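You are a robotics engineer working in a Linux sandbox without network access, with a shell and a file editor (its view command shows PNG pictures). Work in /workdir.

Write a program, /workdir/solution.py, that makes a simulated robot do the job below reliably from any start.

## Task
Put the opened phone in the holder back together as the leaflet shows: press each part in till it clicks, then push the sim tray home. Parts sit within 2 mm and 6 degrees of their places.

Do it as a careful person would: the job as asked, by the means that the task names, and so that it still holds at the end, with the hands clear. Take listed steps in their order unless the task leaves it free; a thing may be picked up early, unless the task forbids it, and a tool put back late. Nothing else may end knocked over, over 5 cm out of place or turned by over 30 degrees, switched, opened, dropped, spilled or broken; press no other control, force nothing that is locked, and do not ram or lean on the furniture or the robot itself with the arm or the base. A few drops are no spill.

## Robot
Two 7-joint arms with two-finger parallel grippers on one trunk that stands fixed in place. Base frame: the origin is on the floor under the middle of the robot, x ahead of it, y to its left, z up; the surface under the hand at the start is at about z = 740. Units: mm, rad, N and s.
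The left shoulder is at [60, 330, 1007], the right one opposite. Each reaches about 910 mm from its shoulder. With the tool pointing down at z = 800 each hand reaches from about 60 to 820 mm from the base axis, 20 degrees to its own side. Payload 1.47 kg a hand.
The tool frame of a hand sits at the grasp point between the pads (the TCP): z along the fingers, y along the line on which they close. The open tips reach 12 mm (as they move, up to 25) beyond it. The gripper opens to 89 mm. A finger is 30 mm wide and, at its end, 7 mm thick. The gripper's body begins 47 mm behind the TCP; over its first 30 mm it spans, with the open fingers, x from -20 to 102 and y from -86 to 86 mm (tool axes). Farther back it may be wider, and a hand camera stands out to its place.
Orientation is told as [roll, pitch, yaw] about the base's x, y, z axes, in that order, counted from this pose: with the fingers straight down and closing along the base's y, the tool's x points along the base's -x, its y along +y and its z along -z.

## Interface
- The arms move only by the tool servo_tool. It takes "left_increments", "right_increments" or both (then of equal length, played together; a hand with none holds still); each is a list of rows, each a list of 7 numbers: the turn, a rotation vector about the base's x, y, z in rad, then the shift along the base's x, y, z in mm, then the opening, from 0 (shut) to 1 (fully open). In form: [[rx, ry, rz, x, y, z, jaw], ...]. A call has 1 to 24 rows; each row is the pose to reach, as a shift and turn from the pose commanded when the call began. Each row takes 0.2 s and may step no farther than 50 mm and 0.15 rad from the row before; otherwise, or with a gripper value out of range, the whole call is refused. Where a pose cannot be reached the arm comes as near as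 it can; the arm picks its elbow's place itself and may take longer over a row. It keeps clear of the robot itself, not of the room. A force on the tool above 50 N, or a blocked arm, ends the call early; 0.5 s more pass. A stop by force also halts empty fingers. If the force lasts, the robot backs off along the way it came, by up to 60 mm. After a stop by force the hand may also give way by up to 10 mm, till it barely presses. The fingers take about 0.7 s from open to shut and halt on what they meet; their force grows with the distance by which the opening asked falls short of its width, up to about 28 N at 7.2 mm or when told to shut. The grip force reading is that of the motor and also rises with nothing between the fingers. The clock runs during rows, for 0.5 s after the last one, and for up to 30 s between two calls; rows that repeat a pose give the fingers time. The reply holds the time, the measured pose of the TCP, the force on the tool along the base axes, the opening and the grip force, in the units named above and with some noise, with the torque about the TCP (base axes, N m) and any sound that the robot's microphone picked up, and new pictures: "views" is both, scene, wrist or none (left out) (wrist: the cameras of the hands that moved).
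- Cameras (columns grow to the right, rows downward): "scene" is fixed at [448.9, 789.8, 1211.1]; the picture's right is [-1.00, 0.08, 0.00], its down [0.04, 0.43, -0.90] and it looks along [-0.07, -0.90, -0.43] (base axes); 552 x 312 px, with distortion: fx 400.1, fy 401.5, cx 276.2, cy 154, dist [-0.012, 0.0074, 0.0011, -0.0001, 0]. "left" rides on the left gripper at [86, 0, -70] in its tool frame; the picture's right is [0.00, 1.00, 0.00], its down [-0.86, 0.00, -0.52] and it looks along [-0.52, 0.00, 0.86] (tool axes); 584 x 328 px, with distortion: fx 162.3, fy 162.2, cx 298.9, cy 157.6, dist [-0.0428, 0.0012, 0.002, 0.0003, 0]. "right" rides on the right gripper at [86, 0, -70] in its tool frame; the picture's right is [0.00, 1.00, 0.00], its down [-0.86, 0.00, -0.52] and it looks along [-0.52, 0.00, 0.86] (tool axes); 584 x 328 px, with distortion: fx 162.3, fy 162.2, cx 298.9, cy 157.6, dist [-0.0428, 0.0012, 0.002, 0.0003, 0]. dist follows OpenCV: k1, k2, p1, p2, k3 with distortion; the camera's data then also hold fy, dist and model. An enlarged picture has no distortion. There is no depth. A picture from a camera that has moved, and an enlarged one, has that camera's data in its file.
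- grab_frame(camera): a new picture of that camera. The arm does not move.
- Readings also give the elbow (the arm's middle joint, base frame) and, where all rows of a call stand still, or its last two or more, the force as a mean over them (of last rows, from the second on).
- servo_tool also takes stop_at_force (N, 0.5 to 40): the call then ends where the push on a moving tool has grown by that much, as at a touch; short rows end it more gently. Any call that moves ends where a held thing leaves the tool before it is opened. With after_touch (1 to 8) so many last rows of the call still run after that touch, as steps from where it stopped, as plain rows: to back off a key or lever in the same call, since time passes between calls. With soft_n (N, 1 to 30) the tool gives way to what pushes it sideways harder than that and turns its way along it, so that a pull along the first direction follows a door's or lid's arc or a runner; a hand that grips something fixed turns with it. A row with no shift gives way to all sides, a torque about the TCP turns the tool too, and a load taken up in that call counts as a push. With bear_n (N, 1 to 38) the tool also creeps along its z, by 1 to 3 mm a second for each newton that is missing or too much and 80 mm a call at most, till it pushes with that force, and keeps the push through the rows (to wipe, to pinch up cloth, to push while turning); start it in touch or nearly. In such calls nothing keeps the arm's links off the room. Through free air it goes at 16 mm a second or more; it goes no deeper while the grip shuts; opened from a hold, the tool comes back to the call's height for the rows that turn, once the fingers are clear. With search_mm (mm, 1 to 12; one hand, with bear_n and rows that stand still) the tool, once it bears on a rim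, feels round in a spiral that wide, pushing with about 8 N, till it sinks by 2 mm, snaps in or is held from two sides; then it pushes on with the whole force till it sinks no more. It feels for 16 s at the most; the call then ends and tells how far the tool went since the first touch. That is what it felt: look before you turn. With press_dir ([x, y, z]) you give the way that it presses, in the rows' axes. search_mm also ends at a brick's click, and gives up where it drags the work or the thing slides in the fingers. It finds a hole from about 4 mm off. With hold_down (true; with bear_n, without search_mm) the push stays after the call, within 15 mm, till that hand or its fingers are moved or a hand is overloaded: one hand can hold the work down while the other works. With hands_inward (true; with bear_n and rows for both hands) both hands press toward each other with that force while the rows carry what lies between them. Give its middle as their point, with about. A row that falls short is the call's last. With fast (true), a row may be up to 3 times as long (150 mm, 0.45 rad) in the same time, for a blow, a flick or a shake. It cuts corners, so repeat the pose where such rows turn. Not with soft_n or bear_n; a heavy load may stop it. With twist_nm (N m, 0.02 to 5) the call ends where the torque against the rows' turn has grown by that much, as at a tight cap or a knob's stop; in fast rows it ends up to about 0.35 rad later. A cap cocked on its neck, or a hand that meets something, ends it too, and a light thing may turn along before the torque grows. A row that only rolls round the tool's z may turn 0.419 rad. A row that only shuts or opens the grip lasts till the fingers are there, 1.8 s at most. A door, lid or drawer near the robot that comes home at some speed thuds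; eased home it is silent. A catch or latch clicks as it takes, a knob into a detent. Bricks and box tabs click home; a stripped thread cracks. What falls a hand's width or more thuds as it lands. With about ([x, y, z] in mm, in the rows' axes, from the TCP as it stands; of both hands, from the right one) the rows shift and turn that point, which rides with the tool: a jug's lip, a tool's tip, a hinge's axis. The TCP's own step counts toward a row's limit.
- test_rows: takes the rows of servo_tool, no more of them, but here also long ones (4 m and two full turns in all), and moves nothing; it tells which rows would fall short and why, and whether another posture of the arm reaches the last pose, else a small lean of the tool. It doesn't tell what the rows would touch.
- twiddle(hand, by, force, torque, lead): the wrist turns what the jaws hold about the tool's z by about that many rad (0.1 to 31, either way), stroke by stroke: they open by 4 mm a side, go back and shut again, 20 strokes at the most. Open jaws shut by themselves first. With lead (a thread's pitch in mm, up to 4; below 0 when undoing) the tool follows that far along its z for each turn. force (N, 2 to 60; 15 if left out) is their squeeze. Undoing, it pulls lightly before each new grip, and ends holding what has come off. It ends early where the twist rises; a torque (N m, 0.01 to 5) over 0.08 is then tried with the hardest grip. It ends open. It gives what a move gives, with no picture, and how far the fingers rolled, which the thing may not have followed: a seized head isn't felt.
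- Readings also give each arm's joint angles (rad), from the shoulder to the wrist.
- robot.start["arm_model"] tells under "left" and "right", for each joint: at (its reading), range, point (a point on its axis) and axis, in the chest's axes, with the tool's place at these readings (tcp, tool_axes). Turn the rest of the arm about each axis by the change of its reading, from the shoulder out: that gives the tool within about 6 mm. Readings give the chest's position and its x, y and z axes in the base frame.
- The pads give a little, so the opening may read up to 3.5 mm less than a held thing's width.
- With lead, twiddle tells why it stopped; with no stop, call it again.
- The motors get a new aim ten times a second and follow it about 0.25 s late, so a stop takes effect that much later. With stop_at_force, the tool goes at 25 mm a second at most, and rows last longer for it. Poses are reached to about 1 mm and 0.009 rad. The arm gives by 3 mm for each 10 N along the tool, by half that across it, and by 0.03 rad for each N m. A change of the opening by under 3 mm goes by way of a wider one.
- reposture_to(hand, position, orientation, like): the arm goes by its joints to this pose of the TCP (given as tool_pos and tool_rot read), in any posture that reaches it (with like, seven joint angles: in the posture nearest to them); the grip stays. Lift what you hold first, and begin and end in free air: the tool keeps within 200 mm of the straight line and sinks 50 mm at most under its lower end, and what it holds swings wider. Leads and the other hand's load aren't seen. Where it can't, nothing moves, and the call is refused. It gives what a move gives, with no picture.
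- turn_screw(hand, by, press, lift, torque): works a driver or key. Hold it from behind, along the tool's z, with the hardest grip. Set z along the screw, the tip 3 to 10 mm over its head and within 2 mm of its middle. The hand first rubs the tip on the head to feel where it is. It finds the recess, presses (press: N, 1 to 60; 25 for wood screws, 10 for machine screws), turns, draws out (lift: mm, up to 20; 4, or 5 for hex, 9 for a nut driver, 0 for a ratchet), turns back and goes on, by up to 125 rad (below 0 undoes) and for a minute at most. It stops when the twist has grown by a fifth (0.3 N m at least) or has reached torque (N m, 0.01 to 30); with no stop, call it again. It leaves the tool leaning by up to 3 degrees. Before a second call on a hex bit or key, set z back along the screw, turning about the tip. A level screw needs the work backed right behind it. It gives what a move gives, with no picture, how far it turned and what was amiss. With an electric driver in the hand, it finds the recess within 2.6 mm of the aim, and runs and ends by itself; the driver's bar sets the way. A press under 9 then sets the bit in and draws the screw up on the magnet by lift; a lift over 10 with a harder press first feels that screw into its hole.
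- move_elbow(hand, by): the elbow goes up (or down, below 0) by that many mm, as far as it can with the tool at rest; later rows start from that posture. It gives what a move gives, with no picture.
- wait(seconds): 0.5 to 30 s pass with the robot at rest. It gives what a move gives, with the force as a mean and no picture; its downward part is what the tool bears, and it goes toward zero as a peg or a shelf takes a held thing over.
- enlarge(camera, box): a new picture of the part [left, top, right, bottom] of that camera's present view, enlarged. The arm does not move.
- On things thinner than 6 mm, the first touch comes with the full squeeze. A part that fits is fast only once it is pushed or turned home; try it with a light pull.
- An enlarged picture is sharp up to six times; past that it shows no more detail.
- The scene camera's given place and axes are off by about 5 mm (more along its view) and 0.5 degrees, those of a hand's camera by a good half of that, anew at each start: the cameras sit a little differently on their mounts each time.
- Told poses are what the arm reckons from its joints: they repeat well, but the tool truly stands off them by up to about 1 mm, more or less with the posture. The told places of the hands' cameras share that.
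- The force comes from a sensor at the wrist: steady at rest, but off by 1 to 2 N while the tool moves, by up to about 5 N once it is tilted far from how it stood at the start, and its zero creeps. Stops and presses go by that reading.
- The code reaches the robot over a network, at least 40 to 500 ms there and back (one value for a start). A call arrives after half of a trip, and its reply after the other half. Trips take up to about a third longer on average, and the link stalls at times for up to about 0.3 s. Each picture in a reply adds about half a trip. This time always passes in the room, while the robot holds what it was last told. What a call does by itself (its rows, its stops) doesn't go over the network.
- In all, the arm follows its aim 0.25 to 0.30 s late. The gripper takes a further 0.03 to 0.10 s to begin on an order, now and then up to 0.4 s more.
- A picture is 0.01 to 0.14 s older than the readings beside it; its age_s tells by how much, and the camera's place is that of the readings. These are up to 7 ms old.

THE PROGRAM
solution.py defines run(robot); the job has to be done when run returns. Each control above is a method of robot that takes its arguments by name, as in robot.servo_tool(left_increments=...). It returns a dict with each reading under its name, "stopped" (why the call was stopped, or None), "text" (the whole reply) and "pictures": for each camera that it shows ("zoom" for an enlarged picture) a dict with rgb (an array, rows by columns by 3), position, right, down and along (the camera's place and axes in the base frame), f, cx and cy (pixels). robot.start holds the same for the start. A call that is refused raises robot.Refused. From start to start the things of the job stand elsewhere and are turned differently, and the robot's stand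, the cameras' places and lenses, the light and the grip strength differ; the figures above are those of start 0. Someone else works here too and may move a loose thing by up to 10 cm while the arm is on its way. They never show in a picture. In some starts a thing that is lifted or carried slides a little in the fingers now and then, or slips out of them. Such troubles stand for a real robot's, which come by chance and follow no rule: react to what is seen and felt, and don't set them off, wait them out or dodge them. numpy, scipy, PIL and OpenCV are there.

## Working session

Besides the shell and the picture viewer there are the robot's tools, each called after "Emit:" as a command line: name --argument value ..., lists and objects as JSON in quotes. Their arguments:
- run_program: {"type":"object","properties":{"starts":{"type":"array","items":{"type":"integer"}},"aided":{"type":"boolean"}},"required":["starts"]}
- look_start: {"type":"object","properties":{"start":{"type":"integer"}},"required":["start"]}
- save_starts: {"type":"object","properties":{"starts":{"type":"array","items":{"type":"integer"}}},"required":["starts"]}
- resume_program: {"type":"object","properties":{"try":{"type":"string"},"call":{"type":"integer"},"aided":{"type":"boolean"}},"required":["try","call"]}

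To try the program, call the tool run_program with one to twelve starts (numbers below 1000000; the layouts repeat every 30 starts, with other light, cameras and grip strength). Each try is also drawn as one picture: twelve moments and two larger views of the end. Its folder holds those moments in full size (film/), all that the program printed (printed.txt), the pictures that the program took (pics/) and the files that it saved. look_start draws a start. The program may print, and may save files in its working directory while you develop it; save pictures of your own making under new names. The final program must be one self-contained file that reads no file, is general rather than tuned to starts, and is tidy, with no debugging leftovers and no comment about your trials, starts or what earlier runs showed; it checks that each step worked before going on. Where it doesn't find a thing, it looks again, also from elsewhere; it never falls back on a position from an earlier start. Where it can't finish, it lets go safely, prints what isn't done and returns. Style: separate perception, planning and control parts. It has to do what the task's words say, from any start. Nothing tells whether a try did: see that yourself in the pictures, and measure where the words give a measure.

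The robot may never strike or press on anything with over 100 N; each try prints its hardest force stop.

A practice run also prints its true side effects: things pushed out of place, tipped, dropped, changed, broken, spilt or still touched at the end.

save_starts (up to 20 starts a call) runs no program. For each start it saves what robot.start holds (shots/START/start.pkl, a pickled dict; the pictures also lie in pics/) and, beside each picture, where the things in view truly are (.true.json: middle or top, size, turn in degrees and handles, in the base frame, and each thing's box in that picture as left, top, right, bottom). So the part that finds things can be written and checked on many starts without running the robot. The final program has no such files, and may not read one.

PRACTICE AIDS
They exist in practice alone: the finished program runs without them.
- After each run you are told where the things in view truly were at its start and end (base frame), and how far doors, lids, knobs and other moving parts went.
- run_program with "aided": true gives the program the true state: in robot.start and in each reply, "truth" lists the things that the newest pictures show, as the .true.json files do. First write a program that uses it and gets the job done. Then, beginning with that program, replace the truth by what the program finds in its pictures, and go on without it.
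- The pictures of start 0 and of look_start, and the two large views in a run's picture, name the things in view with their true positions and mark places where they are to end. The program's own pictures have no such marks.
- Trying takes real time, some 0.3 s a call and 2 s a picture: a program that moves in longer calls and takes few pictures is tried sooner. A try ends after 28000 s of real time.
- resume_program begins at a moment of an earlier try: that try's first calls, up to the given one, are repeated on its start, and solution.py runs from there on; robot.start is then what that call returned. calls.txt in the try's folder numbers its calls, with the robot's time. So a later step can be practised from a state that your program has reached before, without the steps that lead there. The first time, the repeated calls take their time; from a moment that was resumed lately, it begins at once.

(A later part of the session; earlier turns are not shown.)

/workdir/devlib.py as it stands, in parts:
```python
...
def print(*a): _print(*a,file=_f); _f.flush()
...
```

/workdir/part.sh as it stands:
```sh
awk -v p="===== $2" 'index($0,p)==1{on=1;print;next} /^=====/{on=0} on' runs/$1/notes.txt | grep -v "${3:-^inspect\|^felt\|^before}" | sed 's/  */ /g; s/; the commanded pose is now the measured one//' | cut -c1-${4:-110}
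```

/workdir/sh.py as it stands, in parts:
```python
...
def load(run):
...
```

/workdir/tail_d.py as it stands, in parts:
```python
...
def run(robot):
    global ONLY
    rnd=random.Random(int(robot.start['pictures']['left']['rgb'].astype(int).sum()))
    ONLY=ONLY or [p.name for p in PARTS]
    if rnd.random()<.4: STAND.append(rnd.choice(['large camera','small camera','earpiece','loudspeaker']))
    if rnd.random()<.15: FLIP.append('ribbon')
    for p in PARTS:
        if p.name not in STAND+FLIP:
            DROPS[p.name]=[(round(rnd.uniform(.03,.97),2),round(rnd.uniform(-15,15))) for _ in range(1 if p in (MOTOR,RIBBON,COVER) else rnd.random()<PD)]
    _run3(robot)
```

Emit:
run_program --starts '[481,483,485,487,489,492,494,496,499,502,506,509]' --aided true

```text
start 481: the program ran to its end; ended at 1732 s after 889 calls; force stops 0; side effects: none; picture: runs/055_start481/film.png
truly, at the start (base frame, mm): loaded sim tray middle [466.0, -288.0, 755.0], turned -70.0 degrees; green main board middle [587.0, 188.0, 755.0], turned -86.0 degrees; large silver camera middle [592.0, 118.0, 757.0], turned -86.0 degrees; small gold camera middle [595.0, 63.0, 756.0], turned -86.0 degrees; black earpiece middle [536.0, 59.0, 756.0], turned -86.0 degrees; blue charging board middle [468.0, 180.0, 756.0], turned -86.0 degrees; grey loudspeaker middle [472.0, 110.0, 756.0], turned -86.0 degrees; silver phone battery middle [605.0, -242.0, 756.0], turned -70.0 degrees; orange ribbon link middle [529.0, 164.0, 754.0], turned 4.0 degrees; black board shield middle [522.0, -272.0, 755.0], turned -70.0 degrees; teal back cover middle [591.0, -374.0, 759.0], turned -70.0 degrees; blue small parts mat middle [531.0, 129.0, 747.0], turned -86.0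 degrees; opened teal phone middle [610.0, -100.0, 772.0], turned -90.0 degrees; blue large parts mat middle [574.0, -326.0, 750.0], turned -70.0 degrees
truly, at the end (base frame, mm): green main board middle [657.0, -109.0, 773.0], turned -90.0 degrees; large silver camera middle [676.0, -74.0, 773.0], turned -90.0 degrees; small gold camera middle [656.0, -74.0, 773.0], turned 0.0 degrees; black earpiece middle [681.0, -108.0, 772.0], turned -91.0 degrees; blue charging board middle [544.0, -95.0, 772.0], turned -90.0 degrees; grey loudspeaker middle [544.0, -123.0, 772.0], turned -90.0 degrees; silver phone battery middle [597.0, -99.0, 772.0], turned -90.0 degrees; orange ribbon link middle [596.0, -95.0, 774.0], turned -91.0 degrees; teal back cover middle [610.0, -99.0, 775.0], turned -90.0 degrees; blue large parts mat middle [574.0, -326.0, 750.0], turned -70.0 degrees; blue small parts mat middle [531.0, 129.0, 747.0], turned -86.0 degrees; opened teal phone middle [610.0, -99.0, 772.0], turned -90.0 degrees
FAILED []
real 1200 s

start 483: the program ran to its end; ended at 2048 s after 918 calls; force stops 0; side effects: none; picture: runs/055_start483/film.png
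truly, at the start (base frame, mm): loaded sim tray middle [363.0, -233.0, 755.0], turned -77.0 degrees; green main board middle [629.0, 203.0, 755.0], turned -106.0 degrees; large silver camera middle [610.0, 136.0, 757.0], turned -106.0 degrees; small gold camera middle [594.0, 83.0, 756.0], turned -106.0 degrees; black earpiece middle [536.0, 100.0, 756.0], turned -106.0 degrees; round vibration motor middle [479.0, 117.0, 756.0], turned -106.0 degrees; blue charging board middle [514.0, 237.0, 756.0], turned -106.0 degrees; grey loudspeaker middle [494.0, 170.0, 756.0], turned -106.0 degrees; silver phone battery middle [506.0, -204.0, 756.0], turned -77.0 degrees; orange ribbon link middle [566.0, 201.0, 754.0], turned -16.0 degrees; black board shield middle [421.0, -224.0, 755.0], turned -77.0 degrees; teal back cover middle [477.0, -334.0, 759.0], turned -77.0 degrees; blue small parts mat middle [556.0, 167.0, 747.0], turned -106.0 degrees; opened teal phone middle [510.0, -50.0, 772.0], turned -90.0 degrees; blue large parts mat middle [465.0, -283.0, 750.0], turned -77.0 degrees
truly, at the end (base frame, mm): loaded sim tray middle [363.0, -233.0, 755.0], turned -77.0 degrees; green main board middle [557.0, -60.0, 773.0], turned -90.0 degrees; large silver camera middle [576.0, -24.0, 773.0], turned -89.0 degrees; small gold camera middle [556.0, -24.0, 773.0], turned -90.0 degrees; black earpiece middle [581.0, -59.0, 772.0], turned -90.0 degrees; round vibration motor middle [444.0, -22.0, 772.0], turned -147.0 degrees; blue charging board middle [444.0, -45.0, 772.0], turned -90.0 degrees; grey loudspeaker middle [444.0, -73.0, 772.0], turned -91.0 degrees; silver phone battery middle [497.0, -50.0, 772.0], turned -90.0 degrees; orange ribbon link middle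 [496.0, -45.0, 774.0], turned 91.0 degrees; black board shield middle [489.0, -137.0, 744.0], turned -101.0 degrees; teal back cover middle [477.0, -334.0, 759.0], turned -77.0 degrees; opened teal phone middle [510.0, -50.0, 772.0], turned -90.0 degrees; blue large parts mat middle [465.0, -283.0, 750.0], turned -77.0 degrees; blue small parts mat middle [557.0, 167.0, 747.0], turned -106.0 degrees; phone leaflet middle [850.0, -115.0, 873.0], turned -93.0 degrees
FAILED ['TIME UP']
real 2000 s

start 485: the program ran to its end; ended at 1895 s after 912 calls; force stops 0; side effects: none; picture: runs/055_start485/film.png
truly, at the start (base frame, mm): loaded sim tray middle [499.0, -191.0, 755.0], turned -111.0 degrees; green main board middle [683.0, 204.0, 755.0], turned -120.0 degrees; large silver camera middle [649.0, 143.0, 757.0], turned -120.0 degrees; small gold camera middle [621.0, 95.0, 756.0], turned -120.0 degrees; black earpiece middle [569.0, 125.0, 756.0], turned -120.0 degrees; blue charging board middle [579.0, 263.0, 756.0], turned -120.0 degrees; grey loudspeaker middle [545.0, 203.0, 756.0], turned -120.0 degrees; silver phone battery middle [634.0, -246.0, 756.0], turned -111.0 degrees; orange ribbon link middle [621.0, 216.0, 754.0], turned -30.0 degrees; black board shield middle [552.0, -215.0, 755.0], turned -111.0 degrees; teal back cover middle [538.0, -338.0, 759.0], turned -111.0 degrees; blue small parts mat middle [604.0, 186.0, 747.0], turned -120.0 degrees; opened teal phone middle [510.0, -50.0, 772.0], turned -90.0 degrees; blue large parts mat middle [556.0, -289.0, 750.0], turned -111.0 degrees
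truly, at the end (base frame, mm): loaded sim tray middle [499.0, -191.0, 755.0], turned -111.0 degrees; green main board middle [557.0, -59.0, 773.0], turned -90.0 degrees; large silver camera middle [576.0, -24.0, 773.0], turned -90.0 degrees; small gold camera middle [556.0, -24.0, 773.0], turned -91.0 degrees; round vibration motor middle [487.0, 92.0, 742.0], turned -99.0 degrees; blue charging board middle [444.0, -45.0, 772.0], turned -90.0 degrees; grey loudspeaker middle [444.0, -73.0, 772.0], turned -90.0 degrees; silver phone battery middle [497.0, -50.0, 772.0], turned -90.0 degrees; orange ribbon link middle [648.0, 164.0, 745.0], turned 90.0 degrees; black board shield middle [550.0, -126.0, 746.0], turned -99.0 degrees; teal back cover middle [538.0, -338.0, 759.0], turned -111.0 degrees; opened teal phone middle [510.0, -50.0, 772.0], turned -90.0 degrees; blue large parts mat middle [556.0, -289.0, 750.0], turned -111.0 degrees; phone leaflet middle [859.0, -65.0, 873.0], turned -90.0 degrees; blue small parts mat middle [604.0, 186.0, 747.0], turned -120.0 degrees
FAILED ['vibration motor:False', 'ribbon:False', 'TIME UP']
real 2000 s

start 487: the program ran to its end; ended at 1576 s after 888 calls; force stops 0; side effects: none; picture: runs/055_start487/film.png
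truly, at the start (base frame, mm): loaded sim tray middle [500.0, -274.0, 755.0], turned -94.0 degrees; green main board middle [638.0, 153.0, 755.0], turned -93.0 degrees; large silver camera middle [635.0, 83.0, 757.0], turned -93.0 degrees; small gold camera middle [632.0, 28.0, 756.0], turned -93.0 degrees; black earpiece middle [572.0, 31.0, 756.0], turned -93.0 degrees; blue charging board middle [519.0, 159.0, 756.0], turned -93.0 degrees; grey loudspeaker middle [515.0, 90.0, 756.0], turned -93.0 degrees; silver phone battery middle [645.0, -289.0, 756.0], turned -94.0 degrees; orange ribbon link middle [577.0, 136.0, 754.0], turned -3.0 degrees; black board shield middle [557.0, -282.0, 755.0], turned -94.0 degrees; teal back cover middle [579.0, -404.0, 759.0], turned -94.0 degrees; opened teal phone middle [610.0, -100.0, 772.0], turned -90.0 degrees; blue large parts mat middle [582.0, -352.0, 750.0], turned -94.0 degrees; blue small parts mat middle [576.0, 101.0, 747.0], turned -93.0 degrees
truly, at the end (base frame, mm): green main board middle [658.0, -109.0, 773.0], turned -90.0 degrees; large silver camera middle [676.0, -74.0, 773.0], turned -1.0 degrees; small gold camera middle [657.0, -74.0, 773.0], turned -88.0 degrees; black earpiece middle [682.0, -108.0, 772.0], turned -88.0 degrees; round vibration motor middle [545.0, -71.0, 772.0], turned 104.0 degrees; silver phone battery middle [598.0, -99.0, 772.0], turned -90.0 degrees; orange ribbon link middle [597.0, -95.0, 774.0], turned 90.0 degrees; teal back cover middle [610.0, -99.0, 775.0], turned -90.0 degrees; blue large parts mat middle [581.0, -352.0, 750.0], turned -94.0 degrees; opened teal phone middle [610.0, -99.0, 772.0], turned -90.0 degrees; blue small parts mat middle [576.0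, 101.0, 747.0], turned -93.0 degrees
FAILED []
real 1177 s

start 489: the program ran to its end; ended at 1673 s after 689 calls; force stops 0; side effects: none; picture: runs/055_start489/film.png
truly, at the start (base frame, mm): loaded sim tray middle [496.0, -306.0, 755.0], turned -74.0 degrees; green main board middle [642.0, 190.0, 755.0], turned -63.0 degrees; large silver camera middle [673.0, 127.0, 757.0], turned -63.0 degrees; small gold camera middle [698.0, 78.0, 756.0], turned -63.0 degrees; black earpiece middle [645.0, 51.0, 756.0], turned -63.0 degrees; blue charging board middle [535.0, 135.0, 756.0], turned -63.0 degrees; grey loudspeaker middle [567.0, 73.0, 756.0], turned -63.0 degrees; silver phone battery middle [638.0, -271.0, 756.0], turned -74.0 degrees; orange ribbon link middle [597.0, 145.0, 754.0], turned 27.0 degrees; black board shield middle [553.0, -295.0, 755.0], turned -74.0 degrees; teal back cover middle [615.0, -402.0, 759.0], turned -74.0 degrees; opened teal phone middle [560.0, -150.0, 772.0], turned -90.0 degrees; blue small parts mat middle [613.0, 113.0, 747.0], turned -63.0 degrees; blue large parts mat middle [600.0, -352.0, 750.0], turned -74.0 degrees
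truly, at the end (base frame, mm): loaded sim tray middle [496.0, -306.0, 755.0], turned -74.0 degrees; green main board middle [608.0, -160.0, 773.0], turned -89.0 degrees; large silver camera middle [626.0, -124.0, 773.0], turned -91.0 degrees; small gold camera middle [674.0, 31.0, 750.0], turned 120.0 degrees; black earpiece middle [632.0, -159.0, 772.0], turned -88.0 degrees; round vibration motor middle [660.0, 198.0, 749.0], turned -130.0 degrees; blue charging board middle [535.0, 135.0, 756.0], turned -63.0 degrees; grey loudspeaker middle [567.0, 72.0, 756.0], turned -63.0 degrees; silver phone battery middle [638.0, -271.0, 756.0], turned -74.0 degrees; orange ribbon link middle [598.0, 144.0, 754.0], turned 27.0 degrees; black board shield middle [553.0, -295.0, 755.0], turned -74.0 degrees; teal back cover middle [615.0, -402.0, 759.0], turned -74.0 degrees; blue small parts mat middle [614.0, 113.0, 747.0], turned -63.0 degrees; opened teal phone middle [560.0, -150.0, 772.0], turned -90.0 degrees; blue large parts mat middle [600.0, -352.0, 750.0], turned -74.0 degrees; phone leaflet middle [882.0, -135.0, 873.0], turned -88.0 degrees
FAILED ['small camera:False', 'TIME UP']
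real 2001 s

start 492: the program ran to its end; ended at 1796 s after 651 calls; force stops 0; side effects: none; picture: runs/055_start492/film.png
truly, at the start (base frame, mm): loaded sim tray middle [592.0, -266.0, 755.0], turned -85.0 degrees; green main board middle [762.0, 177.0, 755.0], turned -112.0 degrees; large silver camera middle [737.0, 112.0, 757.0], turned -112.0 degrees; small gold camera middle [716.0, 61.0, 756.0], turned -112.0 degrees; black earpiece middle [661.0, 83.0, 756.0], turned -112.0 degrees; blue charging board middle [651.0, 222.0, 756.0], turned -112.0 degrees; grey loudspeaker middle [625.0, 156.0, 756.0], turned -112.0 degrees; silver phone battery middle [738.0, -258.0, 756.0], turned -85.0 degrees; orange ribbon link middle [699.0, 181.0, 754.0], turned -22.0 degrees; black board shield middle [651.0, -265.0, 755.0], turned -85.0 degrees; teal back cover middle [690.0, -382.0, 759.0], turned -85.0 degrees; opened teal phone middle [660.0, -100.0, 772.0], turned -90.0 degrees; blue large parts mat middle [686.0, -330.0, 750.0], turned -85.0 degrees
truly, at the end (base frame, mm): loaded sim tray middle [592.0, -266.0, 755.0], turned -85.0 degrees; green main board middle [700.0, -114.0, 777.0], turned -91.0 degrees; large silver camera middle [726.0, -79.0, 773.0], turned -91.0 degrees; small gold camera middle [706.0, -79.0, 773.0], turned -180.0 degrees; black earpiece middle [755.0, 180.0, 757.0], turned -111.0 degrees; blue charging board middle [651.0, 222.0, 756.0], turned -112.0 degrees; grey loudspeaker middle [625.0, 156.0, 756.0], turned -112.0 degrees; silver phone battery middle [738.0, -258.0, 756.0], turned -85.0 degrees; orange ribbon link middle [699.0, 181.0, 754.0], turned -22.0 degrees; black board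 shield middle [651.0, -265.0, 755.0], turned -85.0 degrees; teal back cover middle [690.0, -382.0, 759.0], turned -85.0 degrees; opened teal phone middle [659.0, -104.0, 774.0], turned -91.0 degrees; blue large parts mat middle [686.0, -330.0, 750.0], turned -85.0 degrees; blue small parts mat middle [686.0, 148.0, 747.0], turned -112.0 degrees; phone leaflet middle [987.0, -149.0, 873.0], turned -84.0 degrees
FAILED ['TIME UP']
real 2004 s

start 494: the program ran to its end; ended at 2120 s after 984 calls; force stops 0; side effects: none; picture: runs/055_start494/film.png
truly, at the start (base frame, mm): loaded sim tray middle [461.0, -131.0, 755.0], turned -77.0 degrees; green main board middle [510.0, 351.0, 755.0], turned -60.0 degrees; large silver camera middle [545.0, 291.0, 757.0], turned -60.0 degrees; blue charging board middle [406.0, 291.0, 756.0], turned -60.0 degrees; grey loudspeaker middle [441.0, 230.0, 756.0], turned -60.0 degrees; silver phone battery middle [604.0, -101.0, 756.0], turned -77.0 degrees; orange ribbon link middle [468.0, 304.0, 754.0], turned 30.0 degrees; black board shield middle [518.0, -122.0, 755.0], turned -77.0 degrees; teal back cover middle [576.0, -231.0, 759.0], turned -77.0 degrees; opened teal phone middle [510.0, 50.0, 772.0], turned -90.0 degrees; blue large parts mat middle [563.0, -181.0, 750.0], turned -77.0 degrees; blue small parts mat middle [486.0, 273.0, 747.0], turned -60.0 degrees; phone leaflet middle [874.0, 62.0, 873.0], turned -90.0 degrees
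truly, at the end (base frame, mm): green main board middle [558.0, 40.0, 773.0], turned -90.0 degrees; large silver camera middle [576.0, 76.0, 773.0], turned -91.0 degrees; small gold camera middle [557.0, 76.0, 773.0], turned -91.0 degrees; black earpiece middle [581.0, 41.0, 772.0], turned 88.0 degrees; blue charging board middle [445.0, 55.0, 772.0], turned -90.0 degrees; grey loudspeaker middle [445.0, 27.0, 772.0], turned -89.0 degrees; silver phone battery middle [498.0, 50.0, 772.0], turned -90.0 degrees; orange ribbon link middle [471.0, 308.0, 750.0], turned 31.0 degrees; black board shield middle [518.0, -122.0, 755.0], turned -77.0 degrees; teal back cover middle [576.0, -231.0, 759.0], turned -77.0 degrees; blue small parts mat middle [484.0, 276.0, 747.0], turned -58.0 degrees; opened teal phone middle [510.0, 50.0, 772.0], turned -90.0 degrees; blue large parts mat middle [563.0, -181.0, 750.0], turned -77.0 degrees; phone leaflet middle [874.0, 62.0, 873.0], turned -90.0 degrees
FAILED ['vibration motor:False', 'TIME UP']
real 2004 s

start 496: the program ran to its end; ended at 2372 s after 1283 calls; force stops 0; side effects: none; picture: runs/055_start496/film.png
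truly, at the start (base frame, mm): loaded sim tray middle [482.0, -216.0, 755.0], turned -77.0 degrees; green main board middle [540.0, 272.0, 755.0], turned -55.0 degrees; large silver camera middle [579.0, 214.0, 757.0], turned -55.0 degrees; small gold camera middle [611.0, 169.0, 756.0], turned -55.0 degrees; blue charging board middle [441.0, 203.0, 756.0], turned -55.0 degrees; grey loudspeaker middle [481.0, 146.0, 756.0], turned -55.0 degrees; silver phone battery middle [625.0, -185.0, 756.0], turned -77.0 degrees; orange ribbon link middle [502.0, 221.0, 754.0], turned 35.0 degrees; black board shield middle [540.0, -206.0, 755.0], turned -77.0 degrees; teal back cover middle [597.0, -316.0, 759.0], turned -77.0 degrees; opened teal phone middle [560.0, -50.0, 772.0], turned -90.0 degrees; blue large parts mat middle [585.0, -265.0, 750.0], turned -77.0 degrees; blue small parts mat middle [522.0, 192.0, 747.0], turned -55.0 degrees
truly, at the end (base frame, mm): loaded sim tray middle [608.0, -73.0, 771.0], turned -90.0 degrees; large silver camera middle [626.0, -24.0, 773.0], turned -90.0 degrees; small gold camera middle [607.0, -24.0, 773.0], turned -1.0 degrees; orange ribbon link middle [547.0, -45.0, 774.0], turned 89.0 degrees; teal back cover middle [560.0, -49.0, 775.0], turned -90.0 degrees; blue large parts mat middle [584.0, -265.0, 750.0], turned -77.0 degrees; blue small parts mat middle [522.0, 192.0, 747.0], turned -55.0 degrees; opened teal phone middle [560.0, -49.0, 772.0], turned -90.0 degrees
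FAILED []
real 1828 s

start 499: the program ran to its end; ended at 2378 s after 1000 calls; force stops 0; side effects: none; picture: runs/055_start499/film.png
truly, at the start (base frame, mm): loaded sim tray middle [571.0, -195.0, 755.0], turned -93.0 degrees; green main board middle [641.0, 262.0, 755.0], turned -70.0 degrees; large silver camera middle [664.0, 196.0, 757.0], turned -70.0 degrees; small gold camera middle [683.0, 145.0, 756.0], turned -70.0 degrees; blue charging board middle [528.0, 222.0, 756.0], turned -70.0 degrees; grey loudspeaker middle [551.0, 156.0, 756.0], turned -70.0 degrees; silver phone battery middle [717.0, -208.0, 756.0], turned -93.0 degrees; orange ribbon link middle [591.0, 223.0, 754.0], turned 20.0 degrees; black board shield middle [629.0, -203.0, 755.0], turned -93.0 degrees; teal back cover middle [652.0, -324.0, 759.0], turned -93.0 degrees; opened teal phone middle [660.0, 0.0, 772.0], turned -90.0 degrees; blue small parts mat middle [603.0, 190.0, 747.0], turned -70.0 degrees; blue large parts mat middle [655.0, -272.0, 750.0], turned -93.0 degrees
truly, at the end (base frame, mm): loaded sim tray middle [571.0, -195.0, 755.0], turned -93.0 degrees; green main board middle [708.0, -10.0, 773.0], turned -90.0 degrees; large silver camera middle [726.0, 25.0, 773.0], turned 179.0 degrees; small gold camera middle [707.0, 25.0, 773.0], turned -89.0 degrees; black earpiece middle [732.0, -9.0, 772.0], turned -90.0 degrees; round vibration motor middle [576.0, 67.0, 745.0], turned 60.0 degrees; blue charging board middle [595.0, 4.0, 772.0], turned -90.0 degrees; grey loudspeaker middle [595.0, -23.0, 772.0], turned -90.0 degrees; silver phone battery middle [648.0, 0.0, 772.0], turned -90.0 degrees; orange ribbon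 link middle [647.0, 4.0, 774.0], turned -90.0 degrees; black board shield middle [694.0, -112.0, 741.0], turned -138.0 degrees; teal back cover middle [652.0, -324.0, 759.0], turned -93.0 degrees; blue large parts mat middle [655.0, -272.0, 750.0], turned -93.0 degrees; opened teal phone middle [660.0, 0.0, 772.0], turned -90.0 degrees; blue small parts mat middle [603.0, 190.0, 747.0], turned -70.0 degrees; phone leaflet middle [985.0, -25.0, 873.0], turned -95.0 degrees
FAILED ['vibration motor:False', 'TIME UP']
real 2001 s

start 502: the program ran to its end; ended at 2311 s after 1051 calls; force stops 0; side effects: none; picture: runs/055_start502/film.png
truly, at the start (base frame, mm): loaded sim tray middle [515.0, -314.0, 755.0], turned -99.0 degrees; green main board middle [644.0, 82.0, 755.0], turned -118.0 degrees; large silver camera middle [611.0, 20.0, 757.0], turned -118.0 degrees; small gold camera middle [585.0, -29.0, 756.0], turned -118.0 degrees; blue charging board middle [538.0, 138.0, 756.0], turned -118.0 degrees; grey loudspeaker middle [505.0, 76.0, 756.0], turned -118.0 degrees; silver phone battery middle [659.0, -340.0, 756.0], turned -99.0 degrees; orange ribbon link middle [582.0, 92.0, 754.0], turned -28.0 degrees; black board shield middle [572.0, -327.0, 755.0], turned -99.0 degrees; teal back cover middle [583.0, -450.0, 759.0], turned -99.0 degrees; blue small parts mat middle [565.0, 61.0, 747.0], turned -118.0 degrees; opened teal phone middle [560.0, -150.0, 772.0], turned -90.0 degrees; blue large parts mat middle [591.0, -399.0, 750.0], turned -99.0 degrees
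truly, at the end (base frame, mm): loaded sim tray middle [529.0, -170.0, 777.0], turned 158.0 degrees; green main board middle [607.0, -160.0, 773.0], turned -90.0 degrees; large silver camera middle [626.0, -125.0, 773.0], turned -179.0 degrees; small gold camera middle [606.0, -125.0, 773.0], turned -89.0 degrees; black earpiece middle [631.0, -159.0, 772.0], turned -90.0 degrees; round vibration motor middle [494.0, -122.0, 772.0], turned 118.0 degrees; blue charging board middle [494.0, -146.0, 772.0], turned -90.0 degrees; silver phone battery middle [547.0, -150.0, 772.0], turned -90.0 degrees; orange ribbon link middle [546.0, -146.0, 774.0], turned 90.0 degrees; teal back cover middle [560.0, -150.0, 775.0], turned -90.0 degrees; blue large parts mat middle [591.0, -399.0, 750.0], turned -99.0 degrees; opened teal phone middle [560.0, -150.0, 772.0], turned -90.0 degrees; blue small parts mat middle [565.0, 58.0, 747.0], turned -117.0 degrees
FAILED ['TIME UP']
real 2002 s

start 506: the program ran to its end; ended at 2382 s after 1178 calls; force stops 0; side effects: none; picture: runs/055_start506/film.png
truly, at the start (base frame, mm): loaded sim tray middle [478.0, -258.0, 755.0], turned -111.0 degrees; green main board middle [679.0, 147.0, 755.0], turned -103.0 degrees; large silver camera middle [663.0, 79.0, 757.0], turned -103.0 degrees; small gold camera middle [650.0, 26.0, 756.0], turned -103.0 degrees; black earpiece middle [592.0, 40.0, 756.0], turned -103.0 degrees; blue charging board middle [562.0, 175.0, 756.0], turned -103.0 degrees; grey loudspeaker middle [546.0, 107.0, 756.0], turned -103.0 degrees; silver phone battery middle [613.0, -314.0, 756.0], turned -111.0 degrees; orange ribbon link middle [616.0, 142.0, 754.0], turned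 -13.0 degrees; black board shield middle [530.0, -283.0, 755.0], turned -111.0 degrees; teal back cover middle [516.0, -406.0, 759.0], turned -111.0 degrees; opened teal phone middle [560.0, -100.0, 772.0], turned -90.0 degrees; blue small parts mat middle [608.0, 108.0, 747.0], turned -103.0 degrees; blue large parts mat middle [535.0, -357.0, 750.0], turned -111.0 degrees
truly, at the end (base frame, mm): green main board middle [608.0, -109.0, 773.0], turned -90.0 degrees; large silver camera middle [626.0, -74.0, 773.0], turned -89.0 degrees; small gold camera middle [607.0, -74.0, 773.0], turned -90.0 degrees; black earpiece middle [632.0, -108.0, 772.0], turned -91.0 degrees; round vibration motor middle [495.0, -72.0, 772.0], turned 8.0 degrees; blue charging board middle [495.0, -95.0, 772.0], turned -90.0 degrees; silver phone battery middle [548.0, -100.0, 772.0], turned -90.0 degrees; orange ribbon link middle [541.0, -47.0, 750.0], turned -72.0 degrees; teal back cover middle [560.0, -100.0, 775.0], turned -90.0 degrees; blue large parts mat middle [535.0, -357.0, 750.0], turned -111.0 degrees; opened teal phone middle [560.0, -100.0, 772.0], turned -90.0 degrees; blue small parts mat middle [608.0, 108.0, 747.0], turned -103.0 degrees
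FAILED ['ribbon:False']
real 1859 s

start 509: the program ran to its end; ended at 1683 s after 709 calls; force stops 1, the hardest at 56 N; side effects: none; picture: runs/055_start509/film.png
truly, at the start (base frame, mm): loaded sim tray middle [506.0, -242.0, 755.0], turned -81.0 degrees; green main board middle [589.0, 268.0, 755.0], turned -63.0 degrees; large silver camera middle [621.0, 205.0, 757.0], turned -63.0 degrees; small gold camera middle [646.0, 156.0, 756.0], turned -63.0 degrees; blue charging board middle [482.0, 213.0, 756.0], turned -63.0 degrees; grey loudspeaker middle [514.0, 151.0, 756.0], turned -63.0 degrees; silver phone battery middle [651.0, -223.0, 756.0], turned -81.0 degrees; orange ribbon link middle [545.0, 223.0, 754.0], turned 27.0 degrees; black board shield middle [564.0, -237.0, 755.0], turned -81.0 degrees; teal back cover middle [613.0, -351.0, 759.0], turned -81.0 degrees; opened teal phone middle [610.0, -50.0, 772.0], turned -90.0 degrees; blue small parts mat middle [561.0, 191.0, 747.0], turned -63.0 degrees; blue large parts mat middle [604.0, -299.0, 750.0], turned -81.0 degrees
truly, at the end (base frame, mm): loaded sim tray middle [506.0, -242.0, 755.0], turned -81.0 degrees; green main board middle [645.0, -61.0, 769.0], turned -86.0 degrees; large silver camera middle [630.0, 0.0, 752.0], turned -88.0 degrees; small gold camera middle [646.0, 156.0, 756.0], turned -63.0 degrees; black earpiece middle [593.0, 129.0, 756.0], turned -63.0 degrees; blue charging board middle [483.0, 213.0, 756.0], turned -63.0 degrees; grey loudspeaker middle [514.0, 151.0, 756.0], turned -63.0 degrees; silver phone battery middle [651.0, -223.0, 756.0], turned -81.0 degrees; orange ribbon link middle [545.0, 223.0, 754.0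], turned 27.0 degrees; black board shield middle [564.0, -237.0, 755.0], turned -81.0 degrees; teal back cover middle [613.0, -351.0, 759.0], turned -81.0 degrees; blue small parts mat middle [561.0, 191.0, 747.0], turned -63.0 degrees; blue large parts mat middle [604.0, -299.0, 750.0], turned -81.0 degrees; phone leaflet middle [869.0, -56.0, 873.0], turned -86.0 degrees; opened teal phone middle [544.0, 255.0, 759.0], turned -84.0 degrees
FAILED ['main board:False', 'TIME UP']
real 2000 s
```

```bash
cd /workdir; python dd.py 055 | cut -c1-300; ./part.sh 055_start509 "main board" "^inspect\|^felt\|^confirm\|^suspect\|^blot\|^hunt\|^mat\|both\|^survey" 150 | head -30
```

```text
## 055_start481
  small cam 172 lay STOOD f90 p lay f0 p <es not get there> lay f27 p
  shield 164 D f20 sh f0 p
  cover 155 D f4 p p
  sim tray None D f0 p
  easy: 5
## 055_start483
  large cam 971 lay STOOD <where to be seen> f89 p lay f179 p lay p lay f0 p
  small cam 141 f179 p <n their way down> f180 p D f0 p
  vibration 236 D f180 p lay p lay f3 p slip f0 p
  shield None D f16
  easy: 4
## 055_start485
  vibration 712 D <where to be seen> <where to be seen> FAIL
  ribbon 761 lay FLIP <where to be seen> <where to be seen> FAIL
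  shield None D f13 p <y in the fingers> f13 p <y in the fingers>
  easy: 4
## 055_start487
  ribbon 198 lay FLIP f180 p lay f0 p p
  shield 285 D f18 p <y in the fingers> f18 p <y in the fingers> f18 p slip f18 sh f1 p dr
  easy: 6
## 055_start489
  small cam 1181 D <where to be seen> <where to be seen> FAIL
  vibration None D f180 p lay f180 <cannot get at it> f180 <cannot get at it> f180 <cannot get at it> f95 p lay f95 p <y in the fingers> f95 sh
  easy: 3
## 055_start492
  earpiece None D f89 sh sh p lay <where to be seen> f180! dr f165! p <y in the fingers> f173! dr f174! dr f176! dr f177! dr f174! dr f177! dr
  easy: 1
## 055_start494
  small cam 127 D f92 p lay f0 p
  earpiece 514 f176 p D f176 p <y in the fingers> f174! sh f88 p lay f0 p
  vibration 466 <r in the fingers> D f180 p <y in the fingers> f180 sh f180 <cannot get at it> f180 <cannot get at it> f180 <cannot get at it> f180 <cannot get at it> f180 <cannot get at it> f180 <cannot get at it> f150 <cannot get at it> f171 <cannot get at it> f149 <cannot get at it> f153 <cannot 
  loudspeak 515 f44 p D f169 p lay p lay f0 p
  easy: 2
## 055_start496
  small cam 500 D f180 sh f180 sh f180 p lay f180 p <n their way down> f179 p <n their way down> f180 p <n their way down> f180 p <n their way down> f180 sh f178 p lay p lay f1 p
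  charging  124 D f13 p lay f0 p
  loudspeak 165 D f179 p lay p lay f0 p
  ribbon 124 D f169 p lay f0 p
  shield 208 D f7 sh f8 sh f0 p
  cover 133 D f12 sh f2 p
  sim tray None D f180 p lay f0 p
  easy: 3
## 055_start499
  vibration 890 D f0 sh f0 <n their way down> f1 <n their way down> f0 sh <where to be seen> <where to be seen> FAIL
  battery 105 D f13 p dr
  ribbon 482 lay FLIP f1 p <t does not click> <t does not click> f0 p <y in the fingers> <t does not click> <t does not click> f180 p lay f1 p <y in the fingers> f0 p <y in the fingers> f1 p
  shield None D f18 p slip
  easy: 3
## 055_start502
  large cam 202 lay STOOD f83 p lay f180 p lay p lay f0 p
  vibration 193 D f179 p lay sh p lay f0 p
  ribbon 193 D f180 p lay f0 p
  shield 104 D f0 sh f0 p
  cover 128 D f4 p p
  sim tray None <where to be seen>
  easy: 2
## 055_start506
  vibration 145 D f180 p lay p lay f0 p
  charging  173 D f174 p lay f0 p slip f0 p
  ribbon 705 D f0 sh f180 sh f0 sh <it is stuck> f0 sh f0 sh f0 sh f180 sh f0 sh <it is stuck> f180 sh <it is stuck> f180 sh <it is stuck> f180 sh f180 sh <it is stuck> f180 sh <it is stuck> FAIL
  cover 200 D f28 sh f25 sh f4 p
  sim tray None D f0 p
  easy: 3
## 055_start509
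  main boar 1787 slip f0 p slip f0 p slip lay f0 p slip f0 sh f0 p <y in the fingers> lay f3 p <y in the fingers> lay f3 p <left the fingers> lay f3 p <y in the fingers> lay f3 sh f3 p f0 dr < has gone astray> f1 dr < has gone astray> f2 dr FAIL
  large cam None D f0 sh f0 sh <it is stuck> f0 sh f0 sh
  easy: 0
===== main board 71/40s
overview main board #1
before grip main board [-0.1 0.1 0. -0. -0. -0. ] s0.89 c0.92 #2
grip 33.20 7.4 4
 ! stopped in row 11 (left hand): the held thing left the tool [133.69 21.43 9.21 -0.01 -0. 0.21] 30.00 [ 0.16 0.6 0.23 1.72 -0.09 0.8 -0.92]
RETRY it left the fingers
* found [-10.11 240.47 5.35] tilt 0 err [-0. 0. -0.] true tilt 0 76s
* pinch 24 48.00 [ 593.58 188.02 767.11 -150.7 ] to [657.56 -59.08 771.47 0.07]
before grip main board [ 0.7 0.1 0. -0. 0. 0. ] s0.83 c0.78 #7
* pinch short by 2.98 slack 3.50
grip 44.30 6.9 48
 ! stopped in row 16 (left hand): the held thing left the tool [-0.87 0.21 0.03 0.01 0. 0. ] 42.40 [ 1.05 0.82 -0.55 1.67 -1.07 0.19 1.8 ]
RETRY it left the fingers
* found [ 48.17 -11.14 35.57] tilt 0 err [ 0. -0. -0.] true tilt 1 107s
* pinch 52 38.00 [656. -60.06 798.14 178.36] to [657.56 -59.08 771.47 0.07]
before grip main board [ 0.6 1.3 0. 0. -0. 0.2] s0.97 c0.91 #12
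* pinch short by 0.26 slack 3.50
grip 46.70 13.0 38
 ! stopped in row 4 (left hand): the held thing left the tool [ 10.37 2.08 -12.25 0.01 0. -0. ] 46.70 [ 1.01 0.83 -0.48 1.66 -0.38 0.21 1.09]
RETRY it left the fingers
* lay down [589.29 268.37 753.5 0.07] 0.00 0.00 hand [586.65 268.49 779.48 179.82] 38.09
 ! stopped in row 7 (left hand): the force on the tool passed its limit at 56 N (the readings are from after the stop) [-80.07 284.32 1.43 0.13 0.07 0
* found [44.05 5.68 36.38] tilt 0 err [ 0. 1. -0.] true tilt 1 137s
* pinch 57 56.00 [655.49 -31.67 797.73 83.2 ] to [657.56 -59.08 771.47 0.07]
before grip main board [ 0.3 -0.2 0. -0. 0. 0.2] s0.91 c0.82 #17
* pinch short by 1.27 slack 3.50
grip 32.70 8.4 56
 ! stopped in row 4 (left hand): the held thing left the tool [ 0.71 2.23 8.99 0.06 -0. -0.03] 29.20 [-0.22 1.1 0.83 1.45 0.41 0.67 -1.76]
RETRY it left the fingers
approach main board [-0.4 -3.6 1.8 -0.1 0. 0.2] s0.94 c1.00 [0.36 1.07 0.47] #18
```

```bash
cd /workdir
./part.sh 055_start485 "vibration motor" "^inspect\|^felt\|^survey" 100 | sed 's/vibration motor//' | head -30; ./part.sh 055_start485 "vibration motor" "x" 200 | grep TRUTH | head -1; ./part.sh 055_start489 "small camera" "^inspect\|^felt\|^survey" 100 | sed 's/small camera//' | head -26;  ./part.sh 055_start489 "small camera" "x" 200 | grep TRUTH | head -1;
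```

```text
=====  407/242s
overview  #39
before grip  [ 0. 0.2 -0. 0. 0. -0.1] s0.93 c0.87 #40
gripped  [ 0. 0.8 -0.4 0.5 -5.3 0. ] s0.78 c0.83 #41
gripped  [ 0. 0.9 -0.5 0.5 -5.2 0. ] s0.79 c0.80 #42
gripped  [ 0. 0.9 -0.5 0.7 -5.9 0. ] s0.76 c0.84 #43
gripped  [ 0. 0.9 -0.4 0.7 -6.8 0. ] s0.77 c0.82 #44
gripped  [ 0.1 0.8 0. 0.6 -9.4 0. ] s0.75 c0.82 #45
gripped  [ 0. 0.9 -0.8 0.1 0.4 0. ] s0.74 c0.84 #46
grip 9.50 20.6 0
* DROP 0.45 -13
RETRY dropped on purpose
hunt  #47
mat [ 0.1 -0.4 -0. -0. 0. 0. ] s1.00 c0.87
blot 0.83 [486.84 91.62 748.27]
blot 0.50 [454.72 -70.39 748.27]
blot 0.37 [523.05 -39.61 748.27]
suspect  [ 487.1 92.5 739.9 -170.5] s0.45 c0.31 0.00 #48
suspect  [488.1 92.5 741.5 174.3] s0.90 c1.00 0.00 #49
confirm  [-0. 0.1 -0.2 -0. 0. 16.5] s0.91 c1.00 #50
confirm  [ 0.7 -1.8 -0.3 -0. -0. -7.3] s0.86 c1.00 #51
* both  [ 486.7 92.4 743.4 -159.3] s0.67 c1.00 4.11 3.54
suspect  [456.5 -67.7 778.1 171.5] s0.40 c0.31 22.96 #52
suspect  [448.8 -59. 775.1 93.1] s0.40 c1.00 57.54 #53
suspect  [516.4 -32.5 771.1 178.8] s0.15 c0.31 0.00 #54
suspect  [ 519. -32.4 770.1 -167.9] s0.36 c1.00 0.00 #55
suspect  [457.6 41.4 742.9 180. ] s0.15 c0.31 0.00 #56
suspect  [ 468.4 41.5 735.9 -169.2] s0.49 c1.00 44.99 #57
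suspect  [515.8 154.7 749.1 13.2] s0.47 c0.00 80.68 #58
suspect  [509.9 155. 759.9 180. ] s0.50 c0.00 17.71 #59
* TRUTH [{'centre': [487.0, 92.0, 742.0], 'yaw': -99.0, 'tilt': 180, 'foot_top_z': [740.0, 744.0], 'size': [10.0, 10.0, 4.0]}] [459.12 47.73 782.07]
=====  292/167s
overview  #24
before grip  [-0.1 -0.1 -0. -0. 0. 0.1] s0.99 c0.93 #25
grip 12.00 5.5 2
* DROP 0.35 7
RETRY dropped on purpose
hunt  #26
mat [-0.5 -0.5 -0. -0. 0. -0.1] s1.00 c0.84
blot 0.97 [676.12 31.43 748.75]
suspect  [680.2 32.7 735.1 129.2] s0.38 c0.70 83.30 #27
suspect  [ 685.9 33.2 738. -128.3] s0.83 c1.00 54.23 #28
confirm  [ 2.1 -11.7 -2.5 21.9 -0.1 -21.6] s0.64 c0.75 #29
confirm  [-5.2 4.6 -4.7 17.5 1.7 2.9] s0.64 c0.54 #30
* both  [ 675.4 29.5 756. -153.4] s0.35 c0.54 16.22 0.01
suspect  [ 672.6 -23.5 741.7 -118.4] s0.01 c0.58 0.00 #31
suspect  [677.8 -19.8 753.1 64. ] s0.20 c0.00 130.36 #32
suspect  [696.6 77.7 754.4 14.8] s0.31 c0.03 67.86 #33
suspect  [703.3 77.5 747.6 31. ] s0.47 c1.00 77.85 #34
hunt  #35
blot 1.46 [ 653.78 -143.25 748.75]
blot 1.43 [483.63 166.84 748.75]
blot 1.34 [475.5 -99.9 748.75]
suspect  [ 653.8 -154.7 756.8 -179.8] s0.19 c0.58 0.00 #36
suspect  [ 653.8 -154.4 760.7 -179.8] s0.49 c0.99 0.00 #37
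suspect  [498.7 172.2 742.8 -44.4] s0.45 c0.58 109.92 #38
suspect  [491.7 169.3 737.4 144.5] s0.75 c1.00 72.55 #39
* TRUTH [{'centre': [674.0, 31.0, 750.0], 'yaw': 120.0, 'tilt': 90, 'foot_top_z': [744.0, 756.0], 'size': [12.0, 12.0, 5.0]}] [660.58 -19.93 783.22]
```

```bash
cd /workdir && ./part.sh 055_start485 "ribbon" "^inspect\|^felt\|^survey" 100 | sed 's/ribbon//' | head -24; ./part.sh 055_start485 "ribbon" "x" 200 | grep TRUTH | head -1; ./part.sh 055_start483 "large camera" "^inspect\|^felt\|^survey" 100 | sed 's/large camera//' | head -22;  ./part.sh 055_start483 "large camera" "x" 200 | grep TRUTH | head -1;
```

```text
=====  1026/1155s
overview  #154
before grip  [ 0.4 0.4 0. 0. -0. -0.2] s1.00 c0.53 #155
* pinch short by -0.11 slack 4.30
grip 12.10 13.8 117
* lay down [649.33 165.35 744.24 0.12] 0.00 54.00 hand [616.02 165.33 822.42 0.07] 63.14
* touched [-0.42 -0.43 -1.62] 12.10
* FLIPPED
hunt  #156
mat [ 0.7 -0.7 -0. -0. 0. 0.1] s1.00 c0.89
blot 1.23 [628.43 161.84 749.19]
blot 1.19 [468.75 -71.34 749.19]
blot 0.83 [467.36 -34.67 749.19]
suspect  [648.7 163.9 744.2 179.9] s0.85 c0.92 4.71 #157
confirm  [ 1.2 0. 0.5 -0.3 -4.7 0.1] s0.73 c0.96 #158
suspect  [647.1 163.9 745.2 179.9] s1.00 c0.97 0.01 #159
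confirm  [-0.1 -0.1 -0.1 -0. 0. -0. ] s1.00 c0.97 #160
suspect  [487.5 -84.6 753.9 22.3] s0.73 c0.15 57.20 #161
suspect  [ 485.9 -84.6 754.6 -156.2] s0.77 c1.00 57.02 #162
confirm  [ 1. 0.2 -2. 39.2 -41.4 -0.9] s0.25 c0.57 #163
suspect  [485.4 -78.6 784. 176.7] s0.63 c0.09 8.04 #164
suspect  [ 495.4 -60.9 722.5 -173.6] s0.94 c1.00 88.78 #165
confirm  [ 12. -18. 3.3 0.4 -1.2 -6.8] s0.77 c1.00 #166
confirm  [ 23. 13.1 -15. 88.1 -5.4 -0.6] s0.86 c0.83 #167
* TRUTH [{'centre': [648.0, 164.0, 745.0], 'yaw': 90.0, 'tilt': 180, 'foot_top_z': [744.0, 745.0], 'size': [12.0, 98.0, 2.0]}] [649.33 165.35 744.24]
=====  212/136s
overview  #14
before grip  [ 1.4 -0.4 0. -0. -0. 0.2] s0.57 c1.00 #15
* pinch short by 0.05 slack 2.10
grip 15.30 10.7 117
* lay down [608.36 132.52 761.28 73.73] 90.00 90.00 hand [602.72 113.55 781.54 73.45] 26.98
* touched [-0.12 -0.55 1.56] 15.30
* STOOD
RETRY stood on purpose
hunt  #16
mat [-0.1 -0.8 -0. -0. 0. 0. ] s0.99 c0.85
blot 0.27 [625.7 136.11 748.2 ]
suspect  [623.2 130.8 745.2 46. ] s0.39 c0.72 75.83 #17
suspect  [621.5 132.4 749.3 94.5] s0.60 c1.00 83.16 #18
suspect  [614.3 130.6 762.6 -47. ] s0.38 c0.35 76.77 #19
suspect  [ 626.4 132.5 744.2 -174.4] s0.76 c1.00 84.49 #20
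confirm  [ 29.8 -10.1 -14.8 69.1 -48.7 0.8] s0.38 c0.14 #21
hunt  #22
blot 1.44 [424.55 331.41 748.2 ]
blot 1.40 [440.99 -3.64 748.2 ]
blot 1.25 [602.66 -13.74 748.2 ]
suspect  [432. 337. 734.4 -23.3] s0.21 c1.00 45.03 #23
* TRUTH [{'centre': [610.0, 132.0, 761.0], 'yaw': 162.0, 'tilt': 90, 'foot_top_z': [754.0, 769.0], 'size': [15.0, 15.0, 5.0]}] [612.36 136.52 761.28]
```

```bash
cd /workdir && F="^inspect\|^felt\|^survey\|^suspect\|^confirm\|^hunt\|^mat\|^before"; ./part.sh 055_start492 earpiece "$F" 125 | head -40; echo; ./part.sh 055_start494 "vibration motor" "$F\|^blot\|both\|^gripped" 125 | head -16;  echo; ./part.sh 055_start499 "vibration motor" "$F\|^blot\|both\|^gripped" 125 | head -20; python - <<'E'
import json,glob
for n in range(30):
    T={}
    for f in glob.glob(f'shots/{n}/pics/*.true.json'):
        for t in json.load(open(f))['things']: T[t['name']]=t
    if 'phone leaflet' in T:
        L=T['phone leaflet']; print(n,[int(L['centre'][0]-T[k]['centre'][0]) for k in('opened teal phone','blue small parts mat','blue large parts mat') if k in T],int(L['centre'][1]-T['opened teal phone']['centre'][1]),L['size'],end=' | ')
E
```

```text
===== earpiece 380/215s
overview earpiece #27
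grip 16.00 7.2 28
* DROP 0.63 6
RETRY dropped on purpose
blot 1.48 [707.75 -25.19 748.45]
blot 0.52 [728.82 -82.5 748.45]
blot 0.38 [ 607.77 -116.43 748.45]
* both earpiece [ 711.2 -27.7 743.7 -136.9] s0.88 c1.00 4.26 91.05
* found [52.57 74.04 4.29] tilt 89 err [-1. -0. 1.] true tilt 90 283s
* shoved [ 0.07 14. 0. ] [ 0. 14.3 0.7] [0.1 1.1 1.1]
* both earpiece [714.6 -22.4 743. 46.6] s0.74 c1.00 3.53 89.78
* shoved [-10.18 9.61 0. ] [-10.3 10.05 -0.39] [0.5 1.7 0.3]
* both earpiece [705.8 -13.5 743.4 46.8] s1.00 c1.00 4.00 90.04
* pinch 10 38.00 [ 704.56 -15.08 769.85 -133.71] to None
* pinch short by 0.35 slack 1.70
grip 16.00 10.9 128
* lay down [752.94 180.61 757.67 -22.22] 89.99 89.99 hand [751.44 181.2 784.42 158.4 ] 37.90
* touched [0.36 0.1 1.18] 16.00
blot 0.64 [761.11 184.46 748.45]
blot 0.41 [575.43 -74.48 748.45]
blot 0.37 [ 694.12 -102.75 748.45]
* both earpiece [753. 180. 757. -21.8] s0.43 c0.04 17.57 0.01
 ! None [-3.96 -5.51 11.13 0. 0.01 0.01] 85.70 [ 0.39 1.07 0.44 0.87 -0.43 1.08 -0.29]
* unwinding [ 0.39 1.07 0.44 0.87 -0.43 1.08 -0.29] [-3.96 -5.51 11.13 0. 0.01 0.01]
 ! None [ 6.81 3.12 -13.65 -0. -0.01 -0.01] 88.80 [ 0.39 1.04 0.44 0.85 -0.41 1.15 -0.3 ]
* both earpiece [683.9 -84.3 773.6 -0.4] s0.48 c1.00 34.20 3.28
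* both earpiece [681.4 -90.9 782.2 179.2] s0.34 c0.89 42.79 5.95
blot 1.22 [577.18 371.88 748.45]
blot 0.68 [756.24 180.94 748.45]
blot 0.65 [556.27 366.64 748.45]
blot 1.29 [658.3 -13.1 748.45]
blot 0.73 [758.2 178.91 748.45]
blot 0.57 [581.44 157.95 748.45]
* TRUTH [{'centre': [755.0, 180.0, 757.0], 'yaw': -111.0, 'tilt': 90, 'foot_top_z': [754.0, 761.0], 'size': [16.0, 7.0, 4.0]}
RETRY it is nowhere to be seen
blot 1.28 [ 652.75 -138.52 748.45]
blot 1.23 [ 748.92 -145.32 748.45]
blot 1.20 [ 723.62 -131.81 748.45]
* both earpiece [ 664.3 -121.1 774.5 89.8] s0.45 c1.00 35.03 5.52

===== vibration motor 903/793s
overview vibration motor #87
RETRY it tips over in the fingers
overview vibration motor #96
grip 9.60 16.3 0
* DROP 0.54 9
RETRY dropped on purpose
* found [-31.83 67.63 6.15] tilt 180 err [-2. 1. 4.] true tilt 180 919s
* pinch 1 10.00 [475.64 127.72 771.35 109.11] to None
* pinch short by 2.45 slack 1.20
grip 2.40 0.1 170
RETRY it did not stay in the fingers
* found [-29.59 67.44 1.51] tilt 180 err [ 0. 1. -0.] true tilt 180 979s
* shoved [14. 0.01 0. ] [14.4 0. -0.3] [-0.9 -1.7 -0.9]
* found [-18.95 67.35 1.88] tilt 180 err [-0. 1. 0.] true tilt 180 1023s
RETRY the fingers cannot get at it

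===== vibration motor 498/274s
overview vibration motor #39
grip 9.60 19.9 0
* DROP 0.86 1
RETRY dropped on purpose
* found [-74.08 58.87 11.37] tilt 0 err [-0. 0. 0.] true tilt 0 325s
* shoved [-12.69 5.91 0. ] [-12.36 6.05 -0.57] [-0.5 -0.5 0.6]
* found [-82.94 60.56 11.1 ] tilt 0 err [-0. -0. -0.] true tilt 0 351s
RETRY the fingers met something on their way down
* found [-82.82 60.66 10.99] tilt 1 err [ 0. 0. -0.] true tilt 0 381s
RETRY the fingers met something on their way down
* found [-82.96 60.54 11.17] tilt 0 err [-0. -0. -0.] true tilt 0 410s
* shoved [-10.84 8.86 0. ] [-10.6 8.9 0.2] [-0.4 -0.6 0.9]
* unwinding [-2.77 -1.13 2.56 0.86 0.56 1.22 -3.04] [-0.03 0.27 -0.19 0. 0.01 -0. ]
* TRUTH [{'centre': [576.0, 67.0, 745.0], 'yaw': 60.0, 'tilt': 115, 'foot_top_z': [738.0, 752.0], 'size': [10.0, 10.0, 4.0]}]
RETRY it is nowhere to be seen
* TRUTH [{'centre': [576.0, 67.0, 745.0], 'yaw': 60.0, 'tilt': 115, 'foot_top_z': [738.0, 752.0], 'size': [10.0, 10.0, 4.0]}]
RETRY it is nowhere to be seen
TROUBLE it is nowhere to be seen
* TRUTH [{'centre': [576.0, 67.0, 745.0], 'yaw': 60.0, 'tilt': 115, 'foot_top_z': [738.0, 752.0], 'size': [10.0, 10.0, 4.0]}]
0 [328, 357, 338] 103 [420.0, 193.0, 265.0] | 5 [349, 255, 303] -15 [420.0, 193.0, 265.0] | 10 [297, 341, 276] -85 [420.0, 193.0, 265.0] | 18 [313, 247, 284] 21 [420.0, 193.0, 265.0] | 20 [283, 369, 284] -82 [420.0, 193.0, 265.0] | 24 [250, 263, 271] -31 [420.0, 193.0, 265.0] | 28 [271, 249, 305] -10 [420.0, 193.0, 265.0] | 
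```

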